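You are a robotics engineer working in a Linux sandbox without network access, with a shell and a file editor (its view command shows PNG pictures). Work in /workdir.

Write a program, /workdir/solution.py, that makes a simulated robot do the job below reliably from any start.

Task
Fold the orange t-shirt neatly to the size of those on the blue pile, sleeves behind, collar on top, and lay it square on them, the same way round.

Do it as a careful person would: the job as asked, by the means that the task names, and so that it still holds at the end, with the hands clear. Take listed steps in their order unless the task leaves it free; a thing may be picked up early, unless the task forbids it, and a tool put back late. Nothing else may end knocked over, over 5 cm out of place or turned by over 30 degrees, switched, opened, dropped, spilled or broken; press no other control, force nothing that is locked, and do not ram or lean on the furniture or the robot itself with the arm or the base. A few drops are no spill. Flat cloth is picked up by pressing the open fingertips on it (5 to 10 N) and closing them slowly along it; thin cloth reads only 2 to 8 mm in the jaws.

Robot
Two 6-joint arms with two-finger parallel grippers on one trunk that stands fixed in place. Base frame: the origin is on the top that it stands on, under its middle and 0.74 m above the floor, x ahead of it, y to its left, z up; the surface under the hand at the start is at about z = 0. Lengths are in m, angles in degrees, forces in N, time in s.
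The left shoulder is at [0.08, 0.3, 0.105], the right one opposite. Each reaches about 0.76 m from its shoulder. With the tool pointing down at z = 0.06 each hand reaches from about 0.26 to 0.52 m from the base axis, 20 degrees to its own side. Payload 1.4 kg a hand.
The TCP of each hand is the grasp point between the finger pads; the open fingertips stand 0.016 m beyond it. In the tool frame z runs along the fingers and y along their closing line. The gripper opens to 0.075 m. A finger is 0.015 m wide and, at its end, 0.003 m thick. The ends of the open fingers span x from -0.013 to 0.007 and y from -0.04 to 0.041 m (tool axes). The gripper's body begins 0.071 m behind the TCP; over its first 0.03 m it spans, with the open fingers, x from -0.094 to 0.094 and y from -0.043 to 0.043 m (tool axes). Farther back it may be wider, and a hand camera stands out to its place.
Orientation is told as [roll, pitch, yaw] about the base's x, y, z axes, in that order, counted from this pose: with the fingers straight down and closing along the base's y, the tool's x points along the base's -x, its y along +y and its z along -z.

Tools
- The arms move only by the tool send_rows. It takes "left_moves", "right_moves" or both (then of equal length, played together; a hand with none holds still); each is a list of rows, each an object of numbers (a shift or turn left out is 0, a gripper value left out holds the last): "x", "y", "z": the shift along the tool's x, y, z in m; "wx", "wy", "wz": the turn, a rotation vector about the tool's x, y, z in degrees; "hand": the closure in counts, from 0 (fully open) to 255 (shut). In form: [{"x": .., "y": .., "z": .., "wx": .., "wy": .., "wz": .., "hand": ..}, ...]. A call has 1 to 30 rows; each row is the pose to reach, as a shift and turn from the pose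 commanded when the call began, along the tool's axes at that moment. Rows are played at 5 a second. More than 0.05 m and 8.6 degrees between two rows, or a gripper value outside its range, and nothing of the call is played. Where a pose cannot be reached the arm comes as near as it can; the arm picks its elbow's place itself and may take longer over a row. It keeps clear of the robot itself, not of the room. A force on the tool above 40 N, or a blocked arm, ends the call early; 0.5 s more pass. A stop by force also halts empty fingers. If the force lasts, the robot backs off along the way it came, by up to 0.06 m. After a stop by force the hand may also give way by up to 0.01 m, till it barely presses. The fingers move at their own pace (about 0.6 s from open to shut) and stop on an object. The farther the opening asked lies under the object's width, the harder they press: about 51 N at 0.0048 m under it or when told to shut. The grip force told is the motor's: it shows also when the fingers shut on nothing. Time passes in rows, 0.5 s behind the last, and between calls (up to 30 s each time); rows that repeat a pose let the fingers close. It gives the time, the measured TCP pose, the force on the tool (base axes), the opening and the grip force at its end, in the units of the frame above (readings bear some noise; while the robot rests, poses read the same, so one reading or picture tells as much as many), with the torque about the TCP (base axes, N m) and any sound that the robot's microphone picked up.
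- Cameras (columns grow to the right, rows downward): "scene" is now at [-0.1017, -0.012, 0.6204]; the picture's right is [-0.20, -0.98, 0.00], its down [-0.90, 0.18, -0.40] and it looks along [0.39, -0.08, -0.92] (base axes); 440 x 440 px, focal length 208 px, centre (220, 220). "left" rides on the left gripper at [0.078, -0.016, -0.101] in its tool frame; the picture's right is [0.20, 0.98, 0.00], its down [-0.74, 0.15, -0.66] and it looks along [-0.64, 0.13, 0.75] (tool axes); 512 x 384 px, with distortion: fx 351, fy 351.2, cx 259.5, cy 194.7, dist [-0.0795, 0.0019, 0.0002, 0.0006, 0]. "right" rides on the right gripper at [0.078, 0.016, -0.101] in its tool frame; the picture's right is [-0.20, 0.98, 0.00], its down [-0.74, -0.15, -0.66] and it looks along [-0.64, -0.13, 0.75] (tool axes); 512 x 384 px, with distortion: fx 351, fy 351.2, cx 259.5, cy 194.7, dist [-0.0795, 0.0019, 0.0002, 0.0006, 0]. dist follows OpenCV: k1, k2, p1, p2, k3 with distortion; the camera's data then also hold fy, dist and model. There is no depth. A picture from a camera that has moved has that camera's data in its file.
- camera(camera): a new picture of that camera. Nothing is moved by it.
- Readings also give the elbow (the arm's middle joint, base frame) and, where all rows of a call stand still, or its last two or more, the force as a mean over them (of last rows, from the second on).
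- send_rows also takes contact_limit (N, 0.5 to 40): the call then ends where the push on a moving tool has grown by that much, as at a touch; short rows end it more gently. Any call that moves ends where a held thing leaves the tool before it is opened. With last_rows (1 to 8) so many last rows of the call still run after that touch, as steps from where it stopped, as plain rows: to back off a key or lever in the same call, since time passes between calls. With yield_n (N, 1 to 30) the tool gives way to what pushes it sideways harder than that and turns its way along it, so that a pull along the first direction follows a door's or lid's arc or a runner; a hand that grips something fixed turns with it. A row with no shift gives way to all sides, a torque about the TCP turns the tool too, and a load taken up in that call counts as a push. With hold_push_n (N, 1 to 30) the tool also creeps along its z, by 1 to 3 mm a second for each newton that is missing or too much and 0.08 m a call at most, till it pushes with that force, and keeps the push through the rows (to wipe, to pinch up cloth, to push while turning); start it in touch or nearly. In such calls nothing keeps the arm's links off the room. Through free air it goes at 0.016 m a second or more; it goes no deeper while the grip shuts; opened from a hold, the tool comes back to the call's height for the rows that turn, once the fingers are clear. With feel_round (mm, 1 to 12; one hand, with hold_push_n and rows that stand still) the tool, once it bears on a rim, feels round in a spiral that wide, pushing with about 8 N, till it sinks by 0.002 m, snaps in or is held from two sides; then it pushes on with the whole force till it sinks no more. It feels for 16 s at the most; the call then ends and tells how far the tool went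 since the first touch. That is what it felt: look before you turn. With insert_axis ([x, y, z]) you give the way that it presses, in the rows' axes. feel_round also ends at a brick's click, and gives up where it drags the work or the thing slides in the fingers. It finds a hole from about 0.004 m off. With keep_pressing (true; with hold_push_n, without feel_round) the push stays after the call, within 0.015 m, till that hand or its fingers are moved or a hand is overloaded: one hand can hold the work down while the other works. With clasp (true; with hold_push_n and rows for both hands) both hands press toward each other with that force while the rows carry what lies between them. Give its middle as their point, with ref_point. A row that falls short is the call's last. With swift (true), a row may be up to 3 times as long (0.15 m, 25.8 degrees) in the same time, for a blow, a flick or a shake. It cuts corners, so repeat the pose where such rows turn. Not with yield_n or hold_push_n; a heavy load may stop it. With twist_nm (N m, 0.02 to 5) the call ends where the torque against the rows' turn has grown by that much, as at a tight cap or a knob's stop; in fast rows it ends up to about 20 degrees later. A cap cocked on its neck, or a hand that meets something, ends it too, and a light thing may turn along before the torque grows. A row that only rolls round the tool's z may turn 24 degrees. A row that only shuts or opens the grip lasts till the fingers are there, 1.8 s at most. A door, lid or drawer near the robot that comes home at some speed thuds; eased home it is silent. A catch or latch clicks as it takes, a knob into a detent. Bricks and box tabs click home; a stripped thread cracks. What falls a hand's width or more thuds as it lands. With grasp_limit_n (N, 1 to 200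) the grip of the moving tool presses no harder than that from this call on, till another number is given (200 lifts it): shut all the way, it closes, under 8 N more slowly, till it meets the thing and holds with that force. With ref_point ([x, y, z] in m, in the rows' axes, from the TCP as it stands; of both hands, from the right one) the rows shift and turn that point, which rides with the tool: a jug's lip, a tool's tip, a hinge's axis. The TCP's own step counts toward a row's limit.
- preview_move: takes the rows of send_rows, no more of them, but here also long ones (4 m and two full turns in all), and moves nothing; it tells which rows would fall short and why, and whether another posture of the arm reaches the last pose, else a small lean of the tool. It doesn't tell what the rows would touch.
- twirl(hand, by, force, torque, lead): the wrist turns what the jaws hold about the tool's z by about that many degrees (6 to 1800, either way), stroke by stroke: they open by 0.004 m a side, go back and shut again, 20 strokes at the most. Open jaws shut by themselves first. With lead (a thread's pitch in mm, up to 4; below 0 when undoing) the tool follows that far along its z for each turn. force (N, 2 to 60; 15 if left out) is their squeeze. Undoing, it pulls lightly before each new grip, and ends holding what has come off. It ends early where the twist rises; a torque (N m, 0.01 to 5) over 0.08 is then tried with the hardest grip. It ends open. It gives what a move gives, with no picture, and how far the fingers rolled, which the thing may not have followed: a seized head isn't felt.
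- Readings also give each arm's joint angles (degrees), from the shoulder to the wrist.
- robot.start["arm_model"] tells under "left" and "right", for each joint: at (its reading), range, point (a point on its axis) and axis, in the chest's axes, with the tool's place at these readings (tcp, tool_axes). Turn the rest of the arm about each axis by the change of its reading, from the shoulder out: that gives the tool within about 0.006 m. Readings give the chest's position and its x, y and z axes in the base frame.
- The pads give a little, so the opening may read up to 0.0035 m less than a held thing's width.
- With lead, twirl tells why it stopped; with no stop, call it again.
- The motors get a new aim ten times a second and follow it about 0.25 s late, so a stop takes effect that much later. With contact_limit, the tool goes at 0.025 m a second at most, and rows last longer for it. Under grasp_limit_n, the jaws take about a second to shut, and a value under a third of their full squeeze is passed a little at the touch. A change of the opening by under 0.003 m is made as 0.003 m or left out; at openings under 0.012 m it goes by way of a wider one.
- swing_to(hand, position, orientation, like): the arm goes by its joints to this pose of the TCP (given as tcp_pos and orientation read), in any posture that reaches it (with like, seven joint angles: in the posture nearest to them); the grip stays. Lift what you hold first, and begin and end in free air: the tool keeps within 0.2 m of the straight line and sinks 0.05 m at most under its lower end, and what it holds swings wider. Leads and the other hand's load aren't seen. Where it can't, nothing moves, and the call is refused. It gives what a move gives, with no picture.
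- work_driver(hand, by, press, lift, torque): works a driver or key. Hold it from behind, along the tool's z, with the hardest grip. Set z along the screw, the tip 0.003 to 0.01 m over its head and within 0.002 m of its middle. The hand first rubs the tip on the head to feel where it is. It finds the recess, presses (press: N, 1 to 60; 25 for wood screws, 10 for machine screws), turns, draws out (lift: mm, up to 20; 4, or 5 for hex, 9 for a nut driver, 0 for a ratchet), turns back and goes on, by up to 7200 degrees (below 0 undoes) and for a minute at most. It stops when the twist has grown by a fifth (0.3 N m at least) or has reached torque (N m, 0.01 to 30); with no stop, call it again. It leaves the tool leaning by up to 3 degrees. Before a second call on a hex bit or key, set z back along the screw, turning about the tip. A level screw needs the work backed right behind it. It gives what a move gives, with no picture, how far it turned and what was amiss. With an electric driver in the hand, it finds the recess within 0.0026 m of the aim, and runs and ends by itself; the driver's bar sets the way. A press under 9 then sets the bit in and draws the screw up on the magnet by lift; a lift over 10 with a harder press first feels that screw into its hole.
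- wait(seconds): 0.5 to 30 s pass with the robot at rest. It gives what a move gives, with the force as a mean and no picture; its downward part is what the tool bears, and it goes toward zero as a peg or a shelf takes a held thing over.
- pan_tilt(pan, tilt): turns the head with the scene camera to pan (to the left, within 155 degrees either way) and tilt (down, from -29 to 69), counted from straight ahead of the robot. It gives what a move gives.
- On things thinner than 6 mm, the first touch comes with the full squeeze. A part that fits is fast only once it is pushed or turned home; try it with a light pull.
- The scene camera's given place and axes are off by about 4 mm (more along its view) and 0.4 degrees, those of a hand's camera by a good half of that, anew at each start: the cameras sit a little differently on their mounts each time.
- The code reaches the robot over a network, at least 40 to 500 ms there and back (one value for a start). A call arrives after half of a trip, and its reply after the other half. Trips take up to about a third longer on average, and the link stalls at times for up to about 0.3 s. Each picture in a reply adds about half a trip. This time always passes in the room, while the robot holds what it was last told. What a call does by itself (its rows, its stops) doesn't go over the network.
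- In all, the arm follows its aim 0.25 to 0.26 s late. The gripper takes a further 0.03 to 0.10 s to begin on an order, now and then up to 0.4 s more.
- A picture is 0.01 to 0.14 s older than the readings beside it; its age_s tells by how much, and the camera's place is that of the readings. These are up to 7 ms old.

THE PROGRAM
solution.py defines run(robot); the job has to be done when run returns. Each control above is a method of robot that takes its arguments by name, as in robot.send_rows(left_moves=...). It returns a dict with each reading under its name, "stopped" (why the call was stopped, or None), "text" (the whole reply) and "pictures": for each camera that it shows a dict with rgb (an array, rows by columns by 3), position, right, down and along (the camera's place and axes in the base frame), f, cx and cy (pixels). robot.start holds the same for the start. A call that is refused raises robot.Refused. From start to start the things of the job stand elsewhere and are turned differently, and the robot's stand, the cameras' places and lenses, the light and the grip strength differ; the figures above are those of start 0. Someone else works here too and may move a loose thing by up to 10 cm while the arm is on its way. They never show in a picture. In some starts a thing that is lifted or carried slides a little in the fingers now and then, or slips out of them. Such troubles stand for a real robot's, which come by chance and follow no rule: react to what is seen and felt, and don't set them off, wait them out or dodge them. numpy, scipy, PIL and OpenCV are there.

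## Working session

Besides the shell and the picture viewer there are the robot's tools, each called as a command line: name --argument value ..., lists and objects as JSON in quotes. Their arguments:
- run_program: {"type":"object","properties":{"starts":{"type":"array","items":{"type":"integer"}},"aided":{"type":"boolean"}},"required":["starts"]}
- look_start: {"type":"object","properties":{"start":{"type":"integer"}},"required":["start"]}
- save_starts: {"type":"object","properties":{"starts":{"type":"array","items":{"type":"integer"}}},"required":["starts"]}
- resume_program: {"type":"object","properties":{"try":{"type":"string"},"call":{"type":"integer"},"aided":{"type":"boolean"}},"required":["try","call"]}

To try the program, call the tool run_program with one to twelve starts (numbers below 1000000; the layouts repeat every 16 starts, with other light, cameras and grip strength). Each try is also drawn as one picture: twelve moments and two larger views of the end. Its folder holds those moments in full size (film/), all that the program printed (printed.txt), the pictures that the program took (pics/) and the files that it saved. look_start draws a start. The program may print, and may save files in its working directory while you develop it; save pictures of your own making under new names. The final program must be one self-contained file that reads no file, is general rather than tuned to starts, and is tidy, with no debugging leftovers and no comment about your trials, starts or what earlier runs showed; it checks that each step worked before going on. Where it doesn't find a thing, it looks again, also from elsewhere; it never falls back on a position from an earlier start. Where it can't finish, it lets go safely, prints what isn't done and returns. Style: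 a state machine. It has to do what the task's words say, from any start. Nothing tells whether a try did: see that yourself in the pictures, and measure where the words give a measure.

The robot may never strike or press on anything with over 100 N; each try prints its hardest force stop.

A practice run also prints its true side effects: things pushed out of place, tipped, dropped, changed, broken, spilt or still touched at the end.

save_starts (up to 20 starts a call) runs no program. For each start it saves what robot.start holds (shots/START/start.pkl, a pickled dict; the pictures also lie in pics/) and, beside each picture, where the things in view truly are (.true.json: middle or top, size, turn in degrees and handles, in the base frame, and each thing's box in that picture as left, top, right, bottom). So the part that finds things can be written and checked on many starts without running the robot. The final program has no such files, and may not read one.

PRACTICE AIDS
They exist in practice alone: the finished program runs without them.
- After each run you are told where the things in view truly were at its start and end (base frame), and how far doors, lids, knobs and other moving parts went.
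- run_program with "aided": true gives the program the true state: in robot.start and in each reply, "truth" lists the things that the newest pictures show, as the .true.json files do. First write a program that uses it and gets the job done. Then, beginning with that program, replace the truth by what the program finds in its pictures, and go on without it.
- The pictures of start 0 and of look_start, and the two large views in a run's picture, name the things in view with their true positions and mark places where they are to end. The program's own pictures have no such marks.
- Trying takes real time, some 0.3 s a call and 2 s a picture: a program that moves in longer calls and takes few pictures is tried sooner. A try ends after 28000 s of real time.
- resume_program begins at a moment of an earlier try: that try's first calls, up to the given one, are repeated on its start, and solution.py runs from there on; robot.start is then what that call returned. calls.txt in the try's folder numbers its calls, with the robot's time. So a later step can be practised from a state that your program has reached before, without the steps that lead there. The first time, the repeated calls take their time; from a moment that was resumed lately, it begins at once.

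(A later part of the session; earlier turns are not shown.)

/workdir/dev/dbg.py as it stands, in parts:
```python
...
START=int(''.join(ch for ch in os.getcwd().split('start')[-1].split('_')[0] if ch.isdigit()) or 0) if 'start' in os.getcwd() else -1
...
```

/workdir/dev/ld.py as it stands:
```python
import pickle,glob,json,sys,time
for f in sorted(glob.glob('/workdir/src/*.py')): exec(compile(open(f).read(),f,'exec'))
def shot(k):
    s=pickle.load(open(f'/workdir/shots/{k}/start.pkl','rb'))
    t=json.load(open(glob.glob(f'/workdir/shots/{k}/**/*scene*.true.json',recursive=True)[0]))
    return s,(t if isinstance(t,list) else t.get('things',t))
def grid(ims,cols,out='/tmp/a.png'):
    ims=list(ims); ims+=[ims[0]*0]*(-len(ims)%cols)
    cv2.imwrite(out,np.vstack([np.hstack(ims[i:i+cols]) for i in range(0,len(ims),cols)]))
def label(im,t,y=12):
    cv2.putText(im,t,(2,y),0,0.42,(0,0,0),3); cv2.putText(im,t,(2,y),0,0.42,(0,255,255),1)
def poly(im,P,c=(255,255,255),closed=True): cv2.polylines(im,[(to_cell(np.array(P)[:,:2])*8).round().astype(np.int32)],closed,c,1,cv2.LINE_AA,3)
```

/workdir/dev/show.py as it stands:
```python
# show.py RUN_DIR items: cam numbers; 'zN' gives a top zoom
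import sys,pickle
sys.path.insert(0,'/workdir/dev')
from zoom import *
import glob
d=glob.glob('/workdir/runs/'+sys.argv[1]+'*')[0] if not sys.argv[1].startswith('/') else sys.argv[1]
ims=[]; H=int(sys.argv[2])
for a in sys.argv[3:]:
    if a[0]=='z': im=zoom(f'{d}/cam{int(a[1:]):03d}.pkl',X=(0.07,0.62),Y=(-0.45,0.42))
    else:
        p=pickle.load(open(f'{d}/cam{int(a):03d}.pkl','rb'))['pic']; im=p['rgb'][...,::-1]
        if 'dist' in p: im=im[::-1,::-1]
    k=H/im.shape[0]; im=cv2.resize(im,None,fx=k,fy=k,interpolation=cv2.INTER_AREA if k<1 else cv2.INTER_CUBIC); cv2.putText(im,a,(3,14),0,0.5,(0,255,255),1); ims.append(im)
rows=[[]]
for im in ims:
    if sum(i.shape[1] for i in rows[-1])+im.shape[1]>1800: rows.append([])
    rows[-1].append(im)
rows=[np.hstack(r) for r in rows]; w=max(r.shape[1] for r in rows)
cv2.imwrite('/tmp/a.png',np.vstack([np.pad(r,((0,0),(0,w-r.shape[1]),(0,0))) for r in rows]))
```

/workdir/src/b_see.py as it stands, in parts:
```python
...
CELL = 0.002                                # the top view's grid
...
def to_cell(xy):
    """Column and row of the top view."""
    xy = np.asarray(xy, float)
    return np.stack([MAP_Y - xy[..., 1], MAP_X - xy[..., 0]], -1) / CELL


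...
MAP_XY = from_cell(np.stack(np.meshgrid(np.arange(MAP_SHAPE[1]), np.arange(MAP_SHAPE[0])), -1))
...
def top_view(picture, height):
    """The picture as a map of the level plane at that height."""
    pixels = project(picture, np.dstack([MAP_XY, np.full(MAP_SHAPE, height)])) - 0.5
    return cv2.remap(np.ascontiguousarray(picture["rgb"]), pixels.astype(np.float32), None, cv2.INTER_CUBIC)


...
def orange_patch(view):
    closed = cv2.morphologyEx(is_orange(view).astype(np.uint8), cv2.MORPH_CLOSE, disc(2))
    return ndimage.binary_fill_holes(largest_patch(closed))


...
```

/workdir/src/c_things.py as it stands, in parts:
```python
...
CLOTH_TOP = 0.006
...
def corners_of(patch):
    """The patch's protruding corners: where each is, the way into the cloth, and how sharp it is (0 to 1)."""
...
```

View /tmp/a.png

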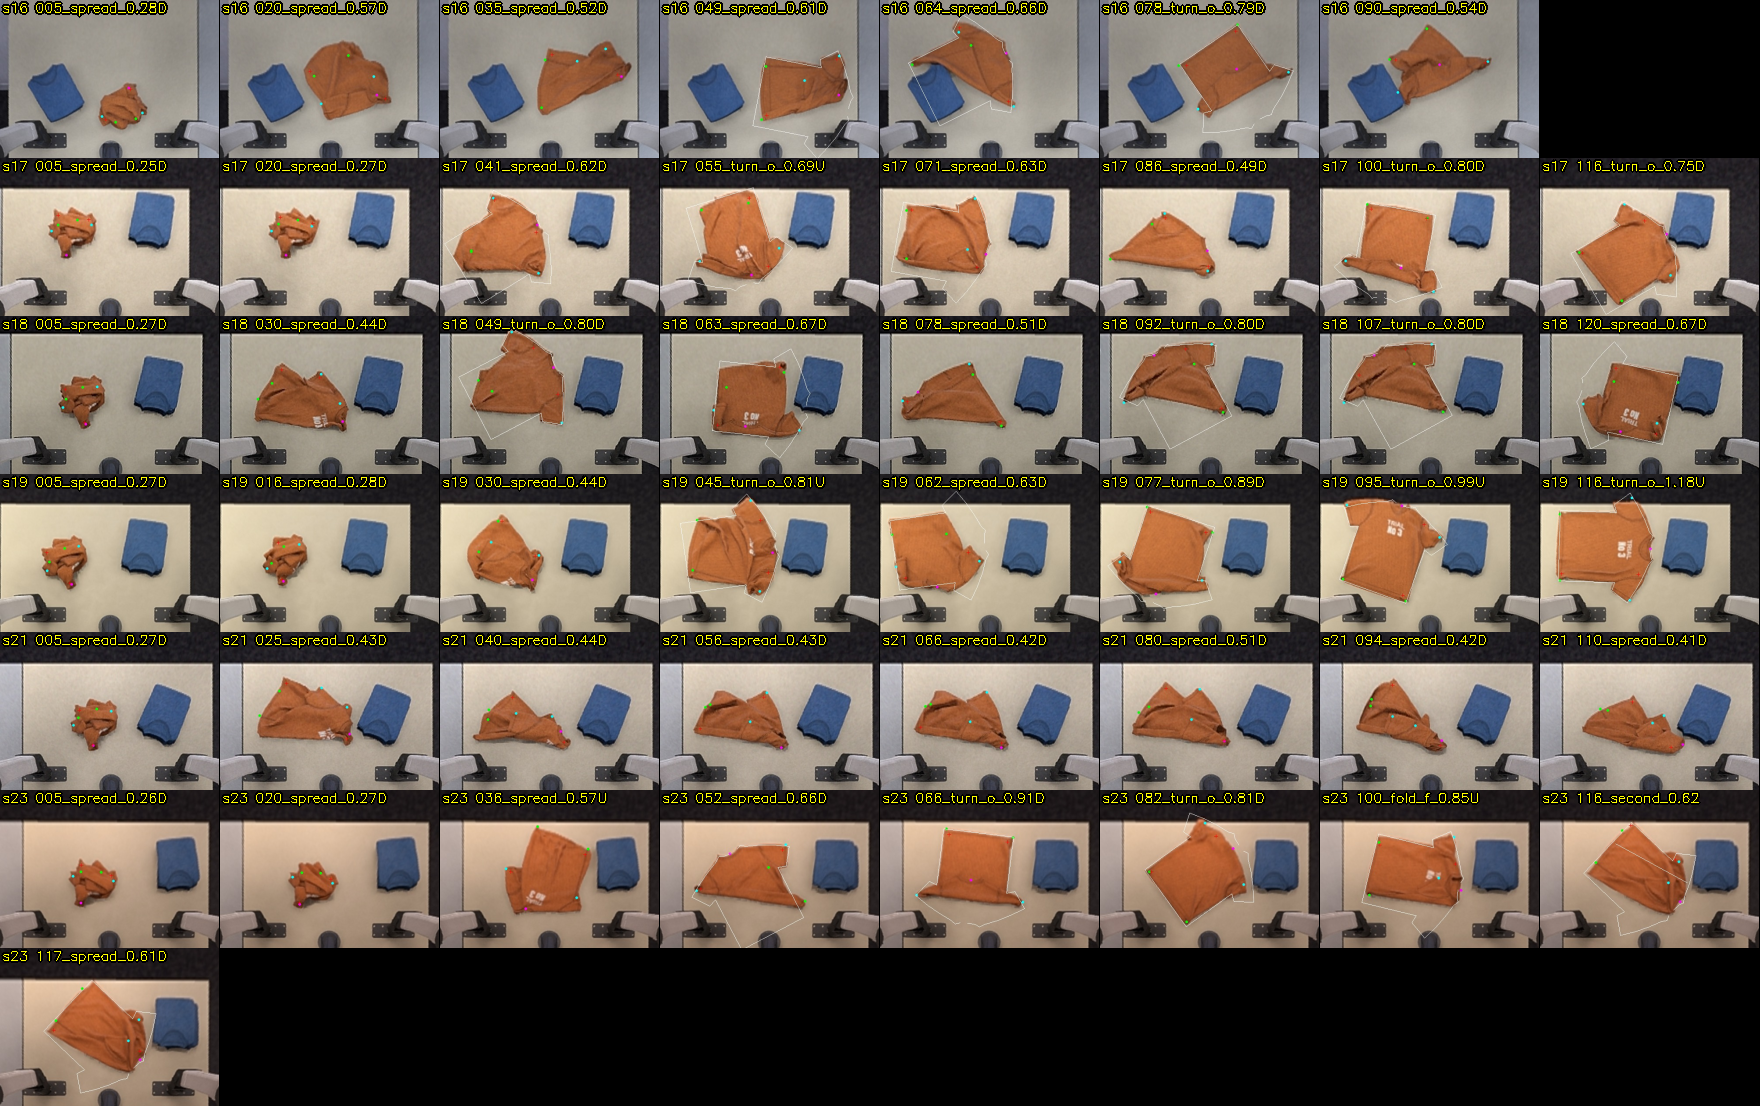

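```bash
cd /workdir; python3 dev/sheet.py 067 . 220 24 25 26 27 28 29; grep -hE "^#|STOP" runs/067_start17/log.txt | sed 's/F\[[^]]*\]//g' | cut -c1-200 | grep -v "span\|STATE assess" | head -90
```

```text
#0 t0 STATE survey
#5 t5 pile [ 0.399 -0.183] 172.0 0.2109535259235042 0.1790007015608585 0.5700000000000001 {'left': np.float64(0.498), 'right': np.float64(0.366)} {'left': np.float64(0.488), 'right': np.float64(0.4559
#5 t5 FIT 0.25 up 0 astray 0.0000 [0.64, 0.0, 0.0, 0.0]
#5 t5 holds {}
#5 t5 corners [([0.44, 0.24], 0.5), ([0.36, 0.25], 0.23000000417232513), ([0.27, 0.2], 0.4000000059604645), ([0.34, 0.11], 0.18000000715255737), ([0.42, 0.1], 0.33000001311302185), ([0.44, 0.17], 0.38
#5 t5 STATE spread
#8 t12 shift left [-0.002 -0.026] fit 0.85 lag [ 0.0011 -0.0002 -0.0003]
#9 t12 shift right [-0.002 -0.002] fit 0.92 lag [0.0005 0.0001 0.0004]
#10 t14 touch {'left': ([-0.0008, -0.0003, -0.0059], 3.8), 'right': ([0.0003, -0.0001, -0.009], 4.0)}
#11 t18 held {'left': 0.0, 'right': 0.0019}
#13 t21 touch {'left': ([0.0017, -0.0014, -0.0089], 3.7)}
#14 t26 held {'left': 0.0}
#16 t29 touch {'left': ([0.0018, -0.0013, -0.0134], 6.6)}
#17 t34 held {'left': 0.0}
#17 t34 TROUBLE the fingers keep closing on nothing
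#17 t34 STATE recover
#20 t37 FIT 0.27 up 0 astray 0.0000 [0.55, 0.0, 0.0, 0.0]
#20 t37 holds {}
#20 t37 corners [([0.43, 0.23], 0.49000000953674316), ([0.38, 0.25], 0.25), ([0.27, 0.2], 0.4000000059604645), ([0.34, 0.1], 0.15000000596046448), ([0.4, 0.08], 0.3499999940395355), ([0.44, 0.16], 0.3
#20 t37 STATE spread
#23 t40 shift left [-0.01  -0.006] fit 0.90 lag [ 0.0003 -0.0013 -0.0007]
#24 t40 shift right [ 0.    -0.006] fit 0.97 lag [-0.0007 -0.0018 -0.0032]
#25 t42 touch {'left': ([-0.0001, -0.0026, -0.0108], 3.3), 'right': ([0.0005, -0.0006, -0.01], 4.8)}
#26 t45 held {'left': 0.0, 'right': 0.0022}
#28 t49 touch {'left': ([-0.0001, -0.0006, -0.014], 7.5)}
#29 t52 held {'left': 0.0056}
#41 t73 FIT 0.62 up 0 astray 0.0000 [1.0, 0.0, 0.0, 0.06]
#41 t73 holds {}
#41 t73 corners [([0.51, 0.25], 0.9200000166893005), ([0.35, 0.37], 0.4), ([0.25, 0.41], 0.49000000953674316), ([0.21, 0.38], 0.49000000953674316), ([0.19, 0.06], 0.3499999940395355), ([0.36, 0.06], 0
#41 t73 STATE spread
#44 t77 shift left [-0.006  0.006] fit 0.97 lag [-0.0001 -0.0009 -0.0052]
#45 t77 shift right [ 0.002 -0.006] fit 0.98 lag [ 0.0003 -0.0009 -0.0033]
#46 t78 touch {'left': ([0.0012, 0.001, -0.0068], 4.1), 'right': ([0.0022, -0.0014, -0.0102], 6.0)}
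#47 t81 held {'left': 0.0022, 'right': 0.0022}
#55 t98 FIT 0.69 up 1 astray 0.0000 [0.0, 1.0, 0.76, 0.0]
#55 t98 holds {(1, 2): 24.7, (2, 1): 2.5}
#55 t98 STATE turn_over
#58 t102 shift left [-0.004  0.008] fit 0.97 lag [-0.0008 -0.0007 -0.0033]
#59 t102 shift right [ 0.    -0.004] fit 0.98 lag [ 0.0001  0.0007 -0.0025]
#60 t104 touch {'left': ([0.0002, 0.001, -0.0044], 2.3), 'right': ([-0.0002, -0.0008, -0.0109], 9.2)}
#61 t107 held {'left': 0.003, 'right': 0.0021}
#71 t122 FIT 0.63 up 0 astray 0.0000 [1.0, 0.27, 0.0, 0.29]
#71 t122 holds {}
#71 t122 corners [([0.46, 0.13], 0.5899999737739563), ([0.46, 0.35], 0.9599999785423279), ([0.26, 0.4], 0.9), ([0.2, 0.06], 0.9), ([0.31, 0.03], 0.43), ([0.5, 0.08], 0.8600000143051147)] (('left', 1),
#71 t122 STATE spread
#74 t126 shift left [-0.002  0.002] fit 0.98 lag [ 0.0003 -0.     -0.0018]
#75 t126 shift right [ 0.006 -0.006] fit 0.98 lag [-0.0012 -0.001  -0.0037]
#76 t128 touch {'left': ([-0.001, 0.0008, -0.0074], 4.2), 'right': ([-0.0002, -0.0021, -0.0135], 9.1)}
#77 t131 held {'left': 0.0022, 'right': 0.0032}
#86 t148 FIT 0.49 up 0 astray 0.0000 [1.0, 0.73, 0.0, 0.18]
#86 t148 holds {}
#86 t148 corners [([0.4, 0.25], 0.52), ([0.25, 0.43], 0.9599999785423279), ([0.19, 0.03], 0.27), ([0.21, 0.01], 0.9), ([0.32, 0.05], 0.47), ([0.43, 0.2], 0.81)] (('left', 5), ('right', 3))
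#86 t148 STATE spread
#89 t152 shift left [-0.006  0.006] fit 0.95 lag [ 0.0002 -0.0001 -0.0017]
#90 t152 shift right [ 0.002 -0.006] fit 0.93 lag [-0.0005 -0.0001 -0.0025]
#91 t154 touch {'left': ([-0.0002, 0.0004, -0.0071], 3.1), 'right': ([-0.0002, -0.0015, -0.0121], 8.5)}
#92 t156 held {'left': 0.0024, 'right': 0.0045}
#100 t173 FIT 0.80 up 0 astray 0.0000 [0.0, 0.0, 1.0, 0.88]
#100 t173 holds {(2, 3): 2.2, (3, 2): 44.9}
#100 t173 STATE turn_over
#103 t176 shift left [0.    0.008] fit 0.96 lag [ 0.0005 -0.001  -0.0015]
#104 t176 shift right [ 0.    -0.006] fit 0.98 lag [ 0.0021  0.0001 -0.0009]
#105 t178 touch {'left': ([-0.0007, 0.0004, -0.0071], 3.8), 'right': ([0.0004, -0.001, -0.0091], 5.7)}
#106 t181 held {'left': 0.0029, 'right': 0.0022}
#116 t198 FIT 0.75 up 0 astray 0.0000 [1.0, 0.55, 0.0, 0.41]
#116 t198 holds {(0, 1): 3.1, (0, 3): 25.8, (1, 0): 23.7, (3, 0): 1.1}
#116 t198 STATE turn_over
#119 t201 shift left [-0.002  0.002] fit 0.97 lag [-0.0006 -0.0013 -0.003 ]
#120 t201 shift right [ 0.002 -0.002] fit 0.99 lag [ 0.0009 -0.0006 -0.0018]
#121 t203 touch {'left': ([-0.0005, -0.0007, -0.0092], 7.7), 'right': ([0.0019, -0.0001, -0.0097], 4.2)}
#122 t206 held {'left': 0.0029, 'right': 0.0022}
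```

View /tmp/a.png

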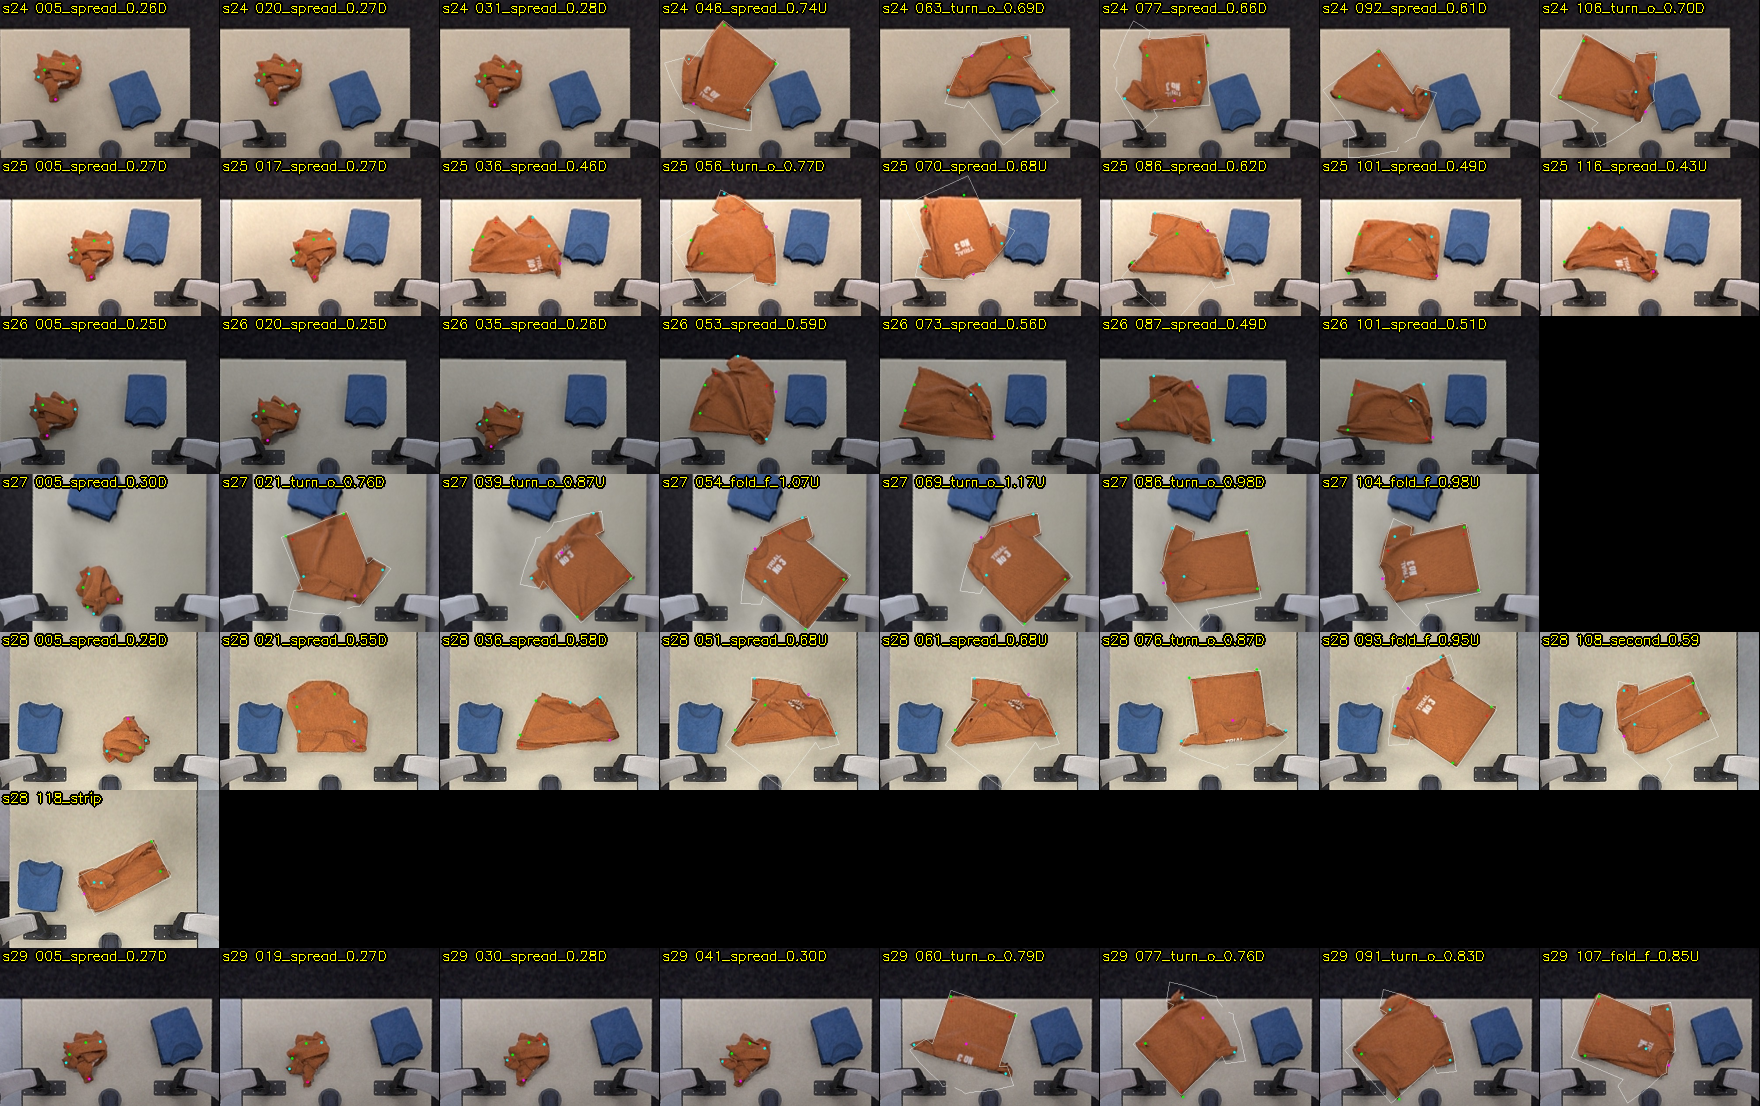

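```bash
cd /workdir; cat > dev/pick.py <<'E'
# pick.py RUN width s:n,n,n ... : chosen top views, larger
import sys,glob,cv2,numpy as np
run,w=sys.argv[1],int(sys.argv[2]); ims=[]
for a in sys.argv[3:]:
    s,ns=a.split(':')
    for n in ns.split(','):
        for f in sorted(glob.glob(f'/workdir/runs/{run}_*start{s}/t{int(n):03d}*.jpg')):
            im=cv2.imread(f); k=w/im.shape[1]; im=cv2.resize(im,None,fx=k,fy=k,interpolation=cv2.INTER_AREA if k<1 else cv2.INTER_CUBIC)
            t=f's{s} '+f.split('/')[-1][1:-4]; cv2.putText(im,t,(2,12),0,0.45,(0,0,0),3); cv2.putText(im,t,(2,12),0,0.45,(0,255,255),1); ims.append(im)
c=1760//w; c=min(c,len(ims)); ims+=[ims[0]*0]*(-len(ims)%c)
cv2.imwrite('/tmp/a.png',np.vstack([np.hstack(ims[i:i+c]) for i in range(0,len(ims),c)]))
E
python3 dev/pick.py 067 440 23:66,82,100,116 28:76,93,108,118 27:54,69,86,104 29:60,77,91,107; cat > dev/dig.sh <<'E'
#!/bin/bash
# dig.sh RUN START [from] : log digest
grep -hE "^#|STOP" /workdir/runs/$1_*start$2/log.txt | sed -E 's/np.float[0-9]+//g; s/([0-9]\.[0-9]{4})[0-9]+/\1/g' | grep -v "STATE assess\|holds {}\|corners" | awk -v f=${3:-0} -v t=${4:-9999} '{n=$1; sub("#","",n); if (n+0>=f && n+0<=t) print}' | cut -c1-230
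E
chmod +x dev/dig.sh; dev/dig.sh 067 27 50; dev/dig.sh 067 23 100;  dev/dig.sh 067 29 0 42 | grep -v span
```

```text
#54 t95 FIT 1.07 up 1 astray 0.0000 [1.0, 0.82, 0.94, 0.71]
#54 t95 STATE fold_first_side
#57 t99 shift left [ 0.002 -0.006] fit 0.98 lag [-0.0008 -0.0026 -0.001 ]
#58 t99 shift right [0.004 0.004] fit 0.92 lag [ 0.0023 -0.0007 -0.0026]
#59 t102 touch {'left': ([-0.0044, 0.0019, -0.0144], 5.4), 'right': ([0.0001, -0.0005, -0.0097], 11.4)}
#60 t110 held {'left': 0.0, 'right': 0.0032}
#62 t113 touch {'left': ([-0.0034, 0.0025, -0.0172], 5.6)}
#63 t116 held {'left': 0.0}
#65 t119 touch {'left': ([0.0001, -0.0, -0.0169], 7.3)}
#66 t129 held {'left': 0.0}
#66 t129 TROUBLE the fingers keep closing on nothing
#66 t129 STATE recover
#69 t132 FIT 1.17 up 1 astray 0.0000 [1.0, 0.91, 0.88, 0.88]
#69 t132 holds {(0, 1): 24.1, (0, 3): 2.7, (1, 2): 21.5, (1, 0): 3.0, (2, 3): 4.2, (2, 1): 25.5, (3, 0): 40.4, (3, 2): 60.0}
#69 t132 STATE turn_over
#72 t136 shift left [0.008 0.   ] fit 0.98 lag [ 0.0017 -0.     -0.0029]
#73 t136 shift right [ 0.    -0.012] fit 0.96 lag [ 0.0003  0.0025 -0.0021]
#74 t139 touch {'left': ([-0.0062, 0.0079, -0.0185], 4.9), 'right': ([-0.0004, 0.0014, -0.009], 9.8)}
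#75 t143 held {'left': 0.0028, 'right': 0.0018}
#76 t146 span 0.355 lag -0.0004
#77 t147 span 0.367 lag 0.0015
#78 t148 span 0.379 lag 0.0021
#79 t148 span 0.391 lag 0.0053
#80 t149 span 0.403 lag 0.0081
#81 t150 span 0.415 lag 0.0151
#86 t160 FIT 0.98 up 0 astray 0.0000 [0.27, 1.0, 1.0, 0.29]
#86 t160 holds {(1, 2): 1.2, (2, 3): 4.5, (2, 1): 26.3, (3, 2): 23.8}
#86 t160 STATE turn_over
#89 t164 shift left [0.006 0.01 ] fit 0.98 lag [ 0.     -0.0029 -0.0035]
#90 t164 shift right [0.002 0.012] fit 0.96 lag [ 0.0001  0.0001 -0.    ]
#91 t166 touch {'left': ([-0.0003, -0.0018, -0.007], 5.1), 'right': ([-0.0003, 0.0018, -0.0088], 3.7)}
#92 t168 held {'left': 0.0021, 'right': 0.0018}
#93 t170 span 0.340 lag 0.0048
#94 t171 span 0.352 lag 0.0046
#95 t172 span 0.364 lag 0.0044
#96 t173 span 0.376 lag 0.0047
#97 t174 span 0.388 lag 0.0060
#98 t175 span 0.400 lag 0.0089
#99 t176 span 0.412 lag 0.0144
#104 t186 FIT 0.98 up 1 astray 0.0000 [1.0, 0.64, 1.0, 1.0]
#104 t186 STATE fold_first_side
#107 t189 shift left [0.002 0.004] fit 0.97 lag [ 0.001  -0.002  -0.0009]
#108 t189 shift right [0.002 0.006] fit 0.96 lag [ 0.0027  0.0003 -0.0016]
#109 t191 touch {'left': ([0.0007, -0.0003, -0.006], 5.6), 'right': ([-0.0011, -0.0, -0.0098], 5.8)}
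#110 t199 held {'left': 0.0028, 'right': 0.0032}
#111 t202 span 0.351 lag 0.0042
#112 t202 span 0.359 lag 0.0072
#113 t203 span 0.367 lag 0.0095
#114 t204 span 0.375 lag 0.0135
#117 t212 STATE fold_second_side
#100 t166 FIT 0.85 up 1 astray 0.0000 [0.0, 0.82, 1.0, 0.18]
#100 t166 STATE fold_first_side
#103 t170 shift left [0.002 0.006] fit 0.97 lag [-0.001  -0.0021 -0.0005]
#104 t170 shift right [-0.016  0.004] fit 0.96 lag [ 0.0008 -0.0017 -0.0016]
#105 t172 touch {'left': ([-0.0013, -0.0001, -0.0071], 4.0), 'right': ([-0.0002, -0.0009, -0.0061], 3.7)}
#106 t180 held {'left': 0.0021, 'right': 0.0032}
#107 t182 span 0.360 lag 0.0016
#108 t182 span 0.368 lag 0.0049
#109 t183 span 0.376 lag 0.0063
#110 t184 span 0.384 lag 0.0083
#111 t185 span 0.392 lag 0.0128
#114 t193 STATE fold_second_side
#116 t195 FOLD1 fit 0.62 edge [0.059 0.154] dev 0.006 sleeve -0.1993 0.1607 hem -0.1664 0.4319
#117 t195 FIT 0.61 up 0 astray 0.0002 [0.45, 0.0, 0.41, 1.0]
#117 t195 STATE spread
#120 t198 shift left [0.006 0.002] fit 0.98 lag [-0.0021 -0.0021 -0.0005]
#121 t198 shift right [0.004 0.   ] fit 0.98 lag [ 0.0023  0.     -0.0018]
#122 t200 touch {'left': ([-0.001, -0.0019, -0.0065], 7.2), 'right': ([-0.0004, -0.0012, -0.0088], 8.6)}
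#123 t203 held {'left': 0.0027, 'right': 0.0023}
#124 t206 span 0.404 lag -0.0008
#125 t206 span 0.444 lag 0.0036
#126 t207 span 0.484 lag 0.0099
#127 t208 span 0.524 lag 0.0243
#0 t0 STATE survey
#5 t6 pile [ 0.28  -0.293] -163.0 0.2289 0.1804 0.4760 {'left': (0.4059), 'right': (0.4700)} {'left': (0.3959), 'right': (0.56)}
#5 t6 FIT 0.27 up 0 astray 0.0000 [0.64, 0.0, 0.0, 0.0]
#5 t6 STATE spread
#8 t14 shift left [-0.016 -0.02 ] fit 0.88 lag [-0.0005 -0.0011 -0.0028]
#9 t14 shift right [-0.012  0.008] fit 0.91 lag [ 0.0017  0.0001 -0.001 ]
#10 t17 touch {'left': ([-0.0012, -0.0002, -0.0143], 14.6), 'right': ([-0.0007, -0.0012, -0.0106], 4.7)}
#11 t20 held {'left': 0.0, 'right': 0.008}
#13 t24 touch {'left': ([-0.0015, -0.0004, -0.0165], 14.5)}
  14 send_rows t26.3 w180 L [0.2494, 0.1836, 0.0189] F[0.6, 0.7, 0.3] w0.0157 g0 n=12 STOP stopped in row 5 (left hand): the force on the tool passed its limit at 40 N (the readings are from after the stop); the commanded pose is 
#14 t26 TROUBLE a move ended early: stopped in row 5 (left hand): the force on the tool passed its limit at 40 N (the readings are from after the stop); the commanded pose is now the measured one
#14 t26 STATE recover
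#19 t33 FIT 0.27 up 0 astray 0.0000 [1.0, 0.0, 0.0, 0.0]
#19 t33 STATE spread
#22 t37 shift left [-0.01  -0.012] fit 0.94 lag [-0.0013 -0.0012  0.0001]
#23 t37 shift right [-0.008  0.006] fit 0.85 lag [ 0.0033  0.0015 -0.0028]
#24 t40 touch {'left': ([0.0001, 0.0001, -0.0085], 9.6), 'right': ([-0.0012, -0.0052, -0.0131], 5.4)}
  25 send_rows t41.8 w278 L [0.2154, 0.1848, 0.0214] F[0.2, 0.0, -0.1] w0.0278 g0 R [0.0893, 0.1155, 0.0284] F[0.5, -0.9, -0.8] w0.0262 g0 n=15 STOP stopped in row 5 (left hand): the force on the tool passed its limit at 40 N (the
#25 t42 TROUBLE a move ended early: stopped in row 5 (left hand): the force on the tool passed its limit at 40 N (the readings are from after the stop); the commanded pose is now the measured one
#25 t42 STATE recover
#30 t48 FIT 0.28 up 0 astray 0.0000 [1.0, 0.0, 0.0, 0.0]
#30 t48 STATE spread
#33 t53 shift left [-0.004 -0.002] fit 0.93 lag [ 0.0017 -0.0003 -0.0012]
#34 t53 shift right [-0.006  0.008] fit 0.93 lag [-0.0014 -0.0024 -0.001 ]
#35 t56 touch {'left': ([0.0011, -0.0006, -0.0067], 7.6), 'right': ([-0.0018, -0.0013, -0.0118], 6.2)}
  36 send_rows t58.2 w363 L [0.1852, 0.2073, 0.019] F[0.0, 1.2, 1.5] w0.0026 g31 R [0.2922, 0.0515, 0.0222] F[-3.3, -5.7, -1.5] w0.0045 g0 n=13 STOP stopped in row 8 (left hand): the force on the tool passed its limit at 40 N (the
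#36 t58 TROUBLE a move ended early: stopped in row 8 (left hand): the force on the tool passed its limit at 40 N (the readings are from after the stop); the commanded pose is now the measured one
#36 t58 STATE recover
#41 t64 FIT 0.30 up 0 astray 0.0000 [1.0, 0.0, 0.0, 0.0]
#41 t64 STATE spread
```

View /tmp/a.png

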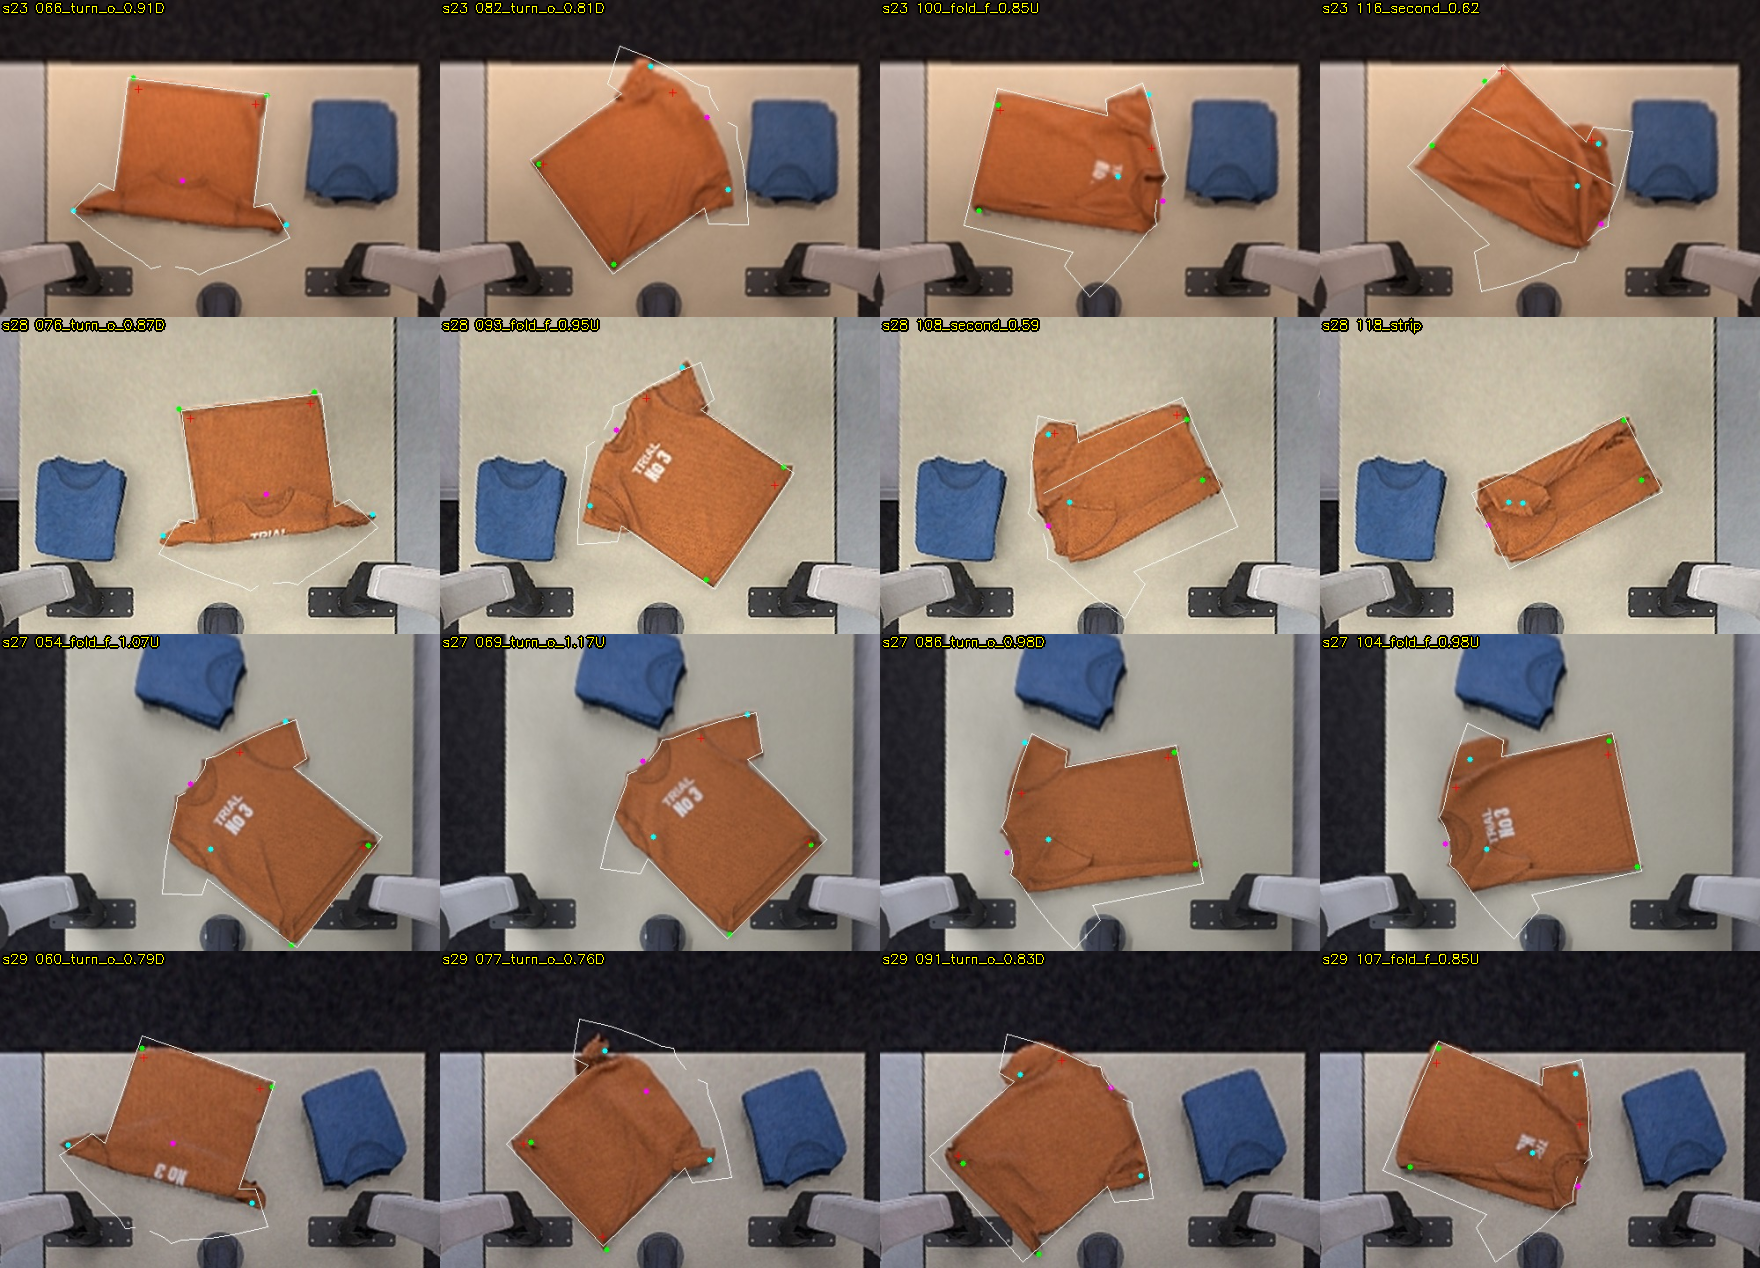

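```bash
cd /workdir; cat > dev/pinches.py <<'E'
import sys,glob,re,ast,numpy as np
rows=[]
for d in sorted(glob.glob(f'/workdir/runs/{sys.argv[1]}_*')):
    L=open(d+'/log.txt').read().split('\n'); st=''; fit=0; att=0
    for i,l in enumerate(L):
        if 'STATE' in l: st=l.split()[-1]; att=0
        if ' FIT ' in l: fit=float(l.split()[3])
        if ' touch ' in l:
            T=ast.literal_eval(l[l.index('{'):l.rindex('}')+1]); prev=L[i-1]; nxt=L[i+1]+L[i+2]
            for s,(lag,f) in T.items():
                p=np.array(ast.literal_eval(re.search(s[0].upper()+r' (\[[^]]*\])',prev).group(1)))
                r=np.hypot(p[0]-0.06,p[1]-(0.3 if s=='left' else -0.3))
                w=re.search(r"held .*'%s': ([0-9.]+)"%s,nxt); w=float(w.group(1)) if w else (-1 if '(%s hand)'%s in nxt else -2)
                rows.append((d.split('start')[1],l.split()[0],st[:6],fit,att,s[0],r,p[2],lag[2],f,w))
            att+=1
print(len(rows))
for r in rows:
    if -2<r[-1]<0.0004: print('s%s %s %s fit%.2f att%d %s r%.2f z%.4f lag%.4f F%.1f w%s'%r)
R=np.array([r[6:] for r in rows if r[3]>0.4 and r[-1]>-2]); ok=R[:,-1]>0.0004
print('flat',ok.mean(),len(ok))
for a,b in ((0,3),(3,4),(4,5),(5,7),(7,10),(10,30)):
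    m=(R[:,3]>=a)&(R[:,3]<b); print('F',a,b,m.sum(),ok[m].mean().round(2))
for a,b in ((0,.2),(.2,.3),(.3,.4),(.4,.5),(.5,.55),(.55,.8)):
    m=(R[:,0]>=a)&(R[:,0]<b); print('r',a,b,m.sum(),ok[m].mean().round(2),'F/lag',np.median(R[m,3]/-R[m,2]).round())
E
python3 dev/pinches.py 067 2>/dev/null; python3 dev/show.py 067_start17 330 8 9 23 z5 >/dev/null; cp /tmp/a.png /tmp/b.png; python3 dev/show.py 067_start29 330 8 22 33 z5; python3 -c "
import cv2,numpy as np
a,b=cv2.imread('/tmp/a.png'),cv2.imread('/tmp/b.png'); w=min(a.shape[1],b.shape[1]); cv2.imwrite('/tmp/a.png',np.vstack([b[:,:w],a[:,:w]]))"
```

```text
202
s17 #10 spread fit0.25 att0 l r0.40 z0.0163 lag-0.0059 F3.8 w0.0
s17 #13 spread fit0.25 att1 l r0.39 z0.0162 lag-0.0089 F3.7 w0.0
s17 #16 spread fit0.25 att2 l r0.39 z0.0177 lag-0.0134 F6.6 w0.0
s17 #25 spread fit0.27 att0 l r0.37 z0.0214 lag-0.0108 F3.3 w0.0
s18 #10 spread fit0.27 att0 l r0.32 z0.0191 lag-0.0089 F4.9 w0.0
s18 #13 spread fit0.27 att1 l r0.32 z0.0189 lag-0.0117 F4.8 w0.0
s18 #97 turn_o fit0.80 att0 l r0.56 z0.0285 lag-0.0207 F9.3 w0.0
s18 #100 turn_o fit0.80 att1 l r0.55 z0.0277 lag-0.0228 F8.8 w0.0
s18 #103 turn_o fit0.80 att2 l r0.57 z0.0475 lag-0.0452 F3.7 w0.0
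s19 #10 spread fit0.27 att0 l r0.27 z0.0182 lag-0.0079 F6.4 w-1
s19 #100 turn_o fit0.99 att0 r r0.52 z0.0264 lag-0.0170 F5.8 w0.0
s23 #10 spread fit0.26 att0 l r0.36 z0.0225 lag-0.0127 F6.4 w0.0
s23 #13 spread fit0.26 att1 l r0.35 z0.0201 lag-0.0134 F5.3 w0.0
s23 #16 spread fit0.26 att2 l r0.34 z0.0224 lag-0.0187 F10.5 w0.0
s24 #10 spread fit0.26 att0 l r0.36 z0.0226 lag-0.0133 F9.7 w0.0
s24 #13 spread fit0.26 att1 l r0.36 z0.0177 lag-0.0104 F6.6 w0.0
s24 #16 spread fit0.26 att2 l r0.35 z0.0217 lag-0.0181 F10.0 w0.0
s24 #25 spread fit0.27 att0 l r0.34 z0.0172 lag-0.0069 F6.8 w-1
s26 #10 spread fit0.25 att0 l r0.27 z0.0175 lag-0.0072 F6.7 w0.0
s26 #13 spread fit0.25 att1 l r0.27 z0.0175 lag-0.0102 F10.7 w0.0
s26 #16 spread fit0.25 att2 l r0.26 z0.0207 lag-0.0168 F13.5 w0.0
s26 #25 spread fit0.25 att0 l r0.25 z0.0179 lag-0.0076 F7.5 w0.0
s26 #28 spread fit0.25 att1 l r0.24 z0.0211 lag-0.0145 F13.2 w0.0
s26 #31 spread fit0.25 att2 l r0.23 z0.0204 lag-0.0168 F20.2 w0.0
s26 #58 spread fit0.59 att0 l r0.41 z0.0173 lag-0.0070 F3.0 w0.0
s27 #59 fold_f fit1.07 att0 l r0.51 z0.0248 lag-0.0144 F5.4 w0.0
s27 #62 fold_f fit1.07 att1 l r0.51 z0.0246 lag-0.0172 F5.6 w0.0
s27 #65 fold_f fit1.07 att2 l r0.51 z0.0227 lag-0.0169 F7.3 w0.0
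s29 #10 spread fit0.27 att0 l r0.22 z0.0236 lag-0.0143 F14.6 w0.0
s29 #13 spread fit0.27 att1 l r0.22 z0.0230 lag-0.0165 F14.5 w-1
s29 #24 spread fit0.27 att0 l r0.19 z0.0187 lag-0.0085 F9.6 w-1
s29 #35 spread fit0.28 att0 l r0.16 z0.0174 lag-0.0067 F7.6 w-1
flat 0.9436619718309859 142
F 0 3 6 1.0
F 3 4 24 0.92
F 4 5 26 1.0
F 5 7 44 0.93
F 7 10 31 0.9
F 10 30 10 1.0
r 0 0.2 14 1.0 F/lag 1109.0
r 0.2 0.3 22 1.0 F/lag 803.0
r 0.3 0.4 40 1.0 F/lag 586.0
r 0.4 0.5 43 0.98 F/lag 523.0
r 0.5 0.55 18 0.72 F/lag 380.0
r 0.55 0.8 5 0.6 F/lag 265.0
```

View /tmp/a.png

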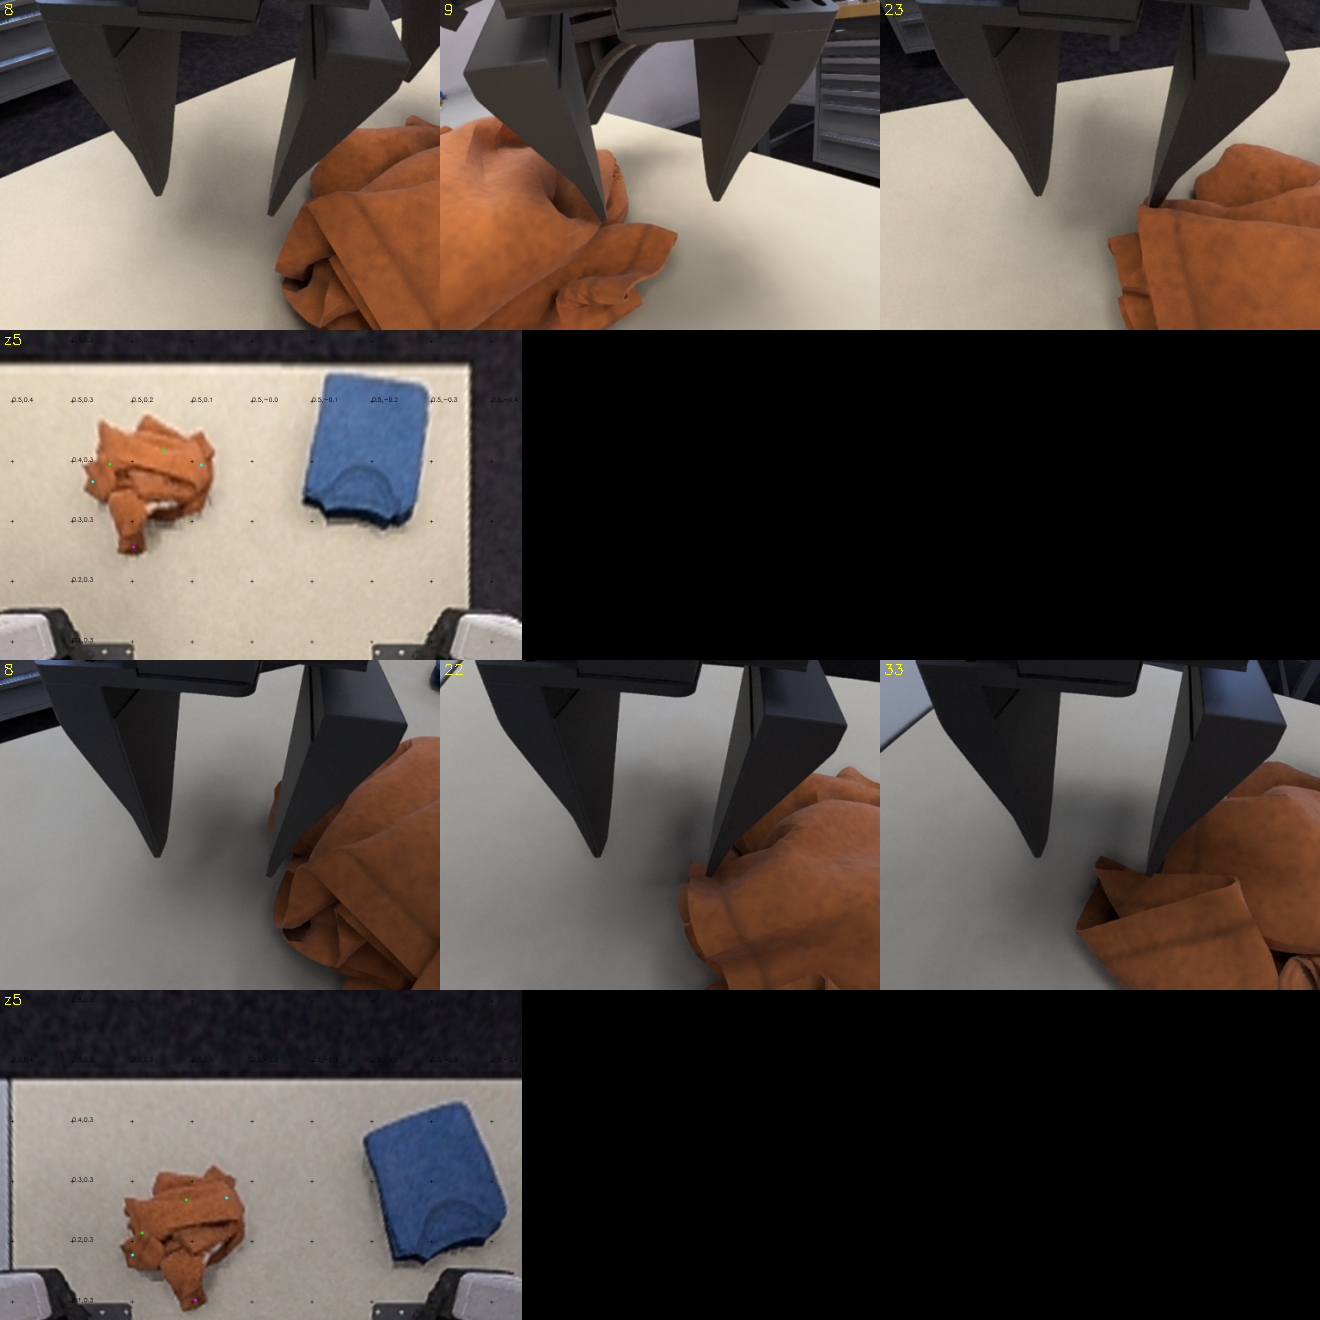

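```bash
cd /workdir; cat > dev/t_corn.py <<'E'
exec(open('/workdir/dev/ld.py').read())
import re,os
ims=[]
for d in sorted(glob.glob('/workdir/runs/%s_*'%sys.argv[1])):
    for f in sorted(glob.glob(d+'/t*spread*.jpg')):
        n=int(os.path.basename(f)[1:4]); c=f'{d}/cam{n:03d}.pkl'
        if not os.path.exists(c): continue
        D=pickle.load(open(c,'rb')); v=top_view(D['pic'],CLOTH_TOP); p=orange_patch(v); area=p.sum()*CELL**2
        if area<0.04: continue
        t=[x for x in D['truth'] if 'orange' in x['name']][0]
        im=v[...,::-1].copy()
        for q,col in zip(t['own_corners']+[t['neck']],[(0,255,0)]*2+[(255,255,0)]*2+[(255,0,255)]): cv2.circle(im,tuple(int(a) for a in to_cell(np.array(q[:2]))),4,col,-1)
        for tip,inw,sh in corners_of(p):
            cv2.circle(im,tuple(int(a) for a in to_cell(tip)),3+int(7*sh),(255,255,255),1)
        L=open(d+'/log.txt').read(); m=re.search(r'#%d t\d+ corners (\[.*\]) (\(.*\))'%n,L)
        C=eval(m.group(1))
        for s,k in eval(m.group(2)): cv2.drawMarker(im,tuple(int(a) for a in to_cell(np.array(C[k][0]))),(0,0,255),cv2.MARKER_CROSS,15,2)
        cx=int(to_cell(MAP_XY[p].mean(0))[0]); cx=min(max(cx,150),450)
        im=cv2.resize(im[90:370,cx-150:cx+150],None,fx=0.73,fy=0.73,interpolation=cv2.INTER_AREA); label(im,'s%s %d a%.3f'%(d.split('start')[1],n,area)); ims.append(im)
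grid(ims,8)
E
python3 dev/t_corn.py 067
```

```text
(no output)
```

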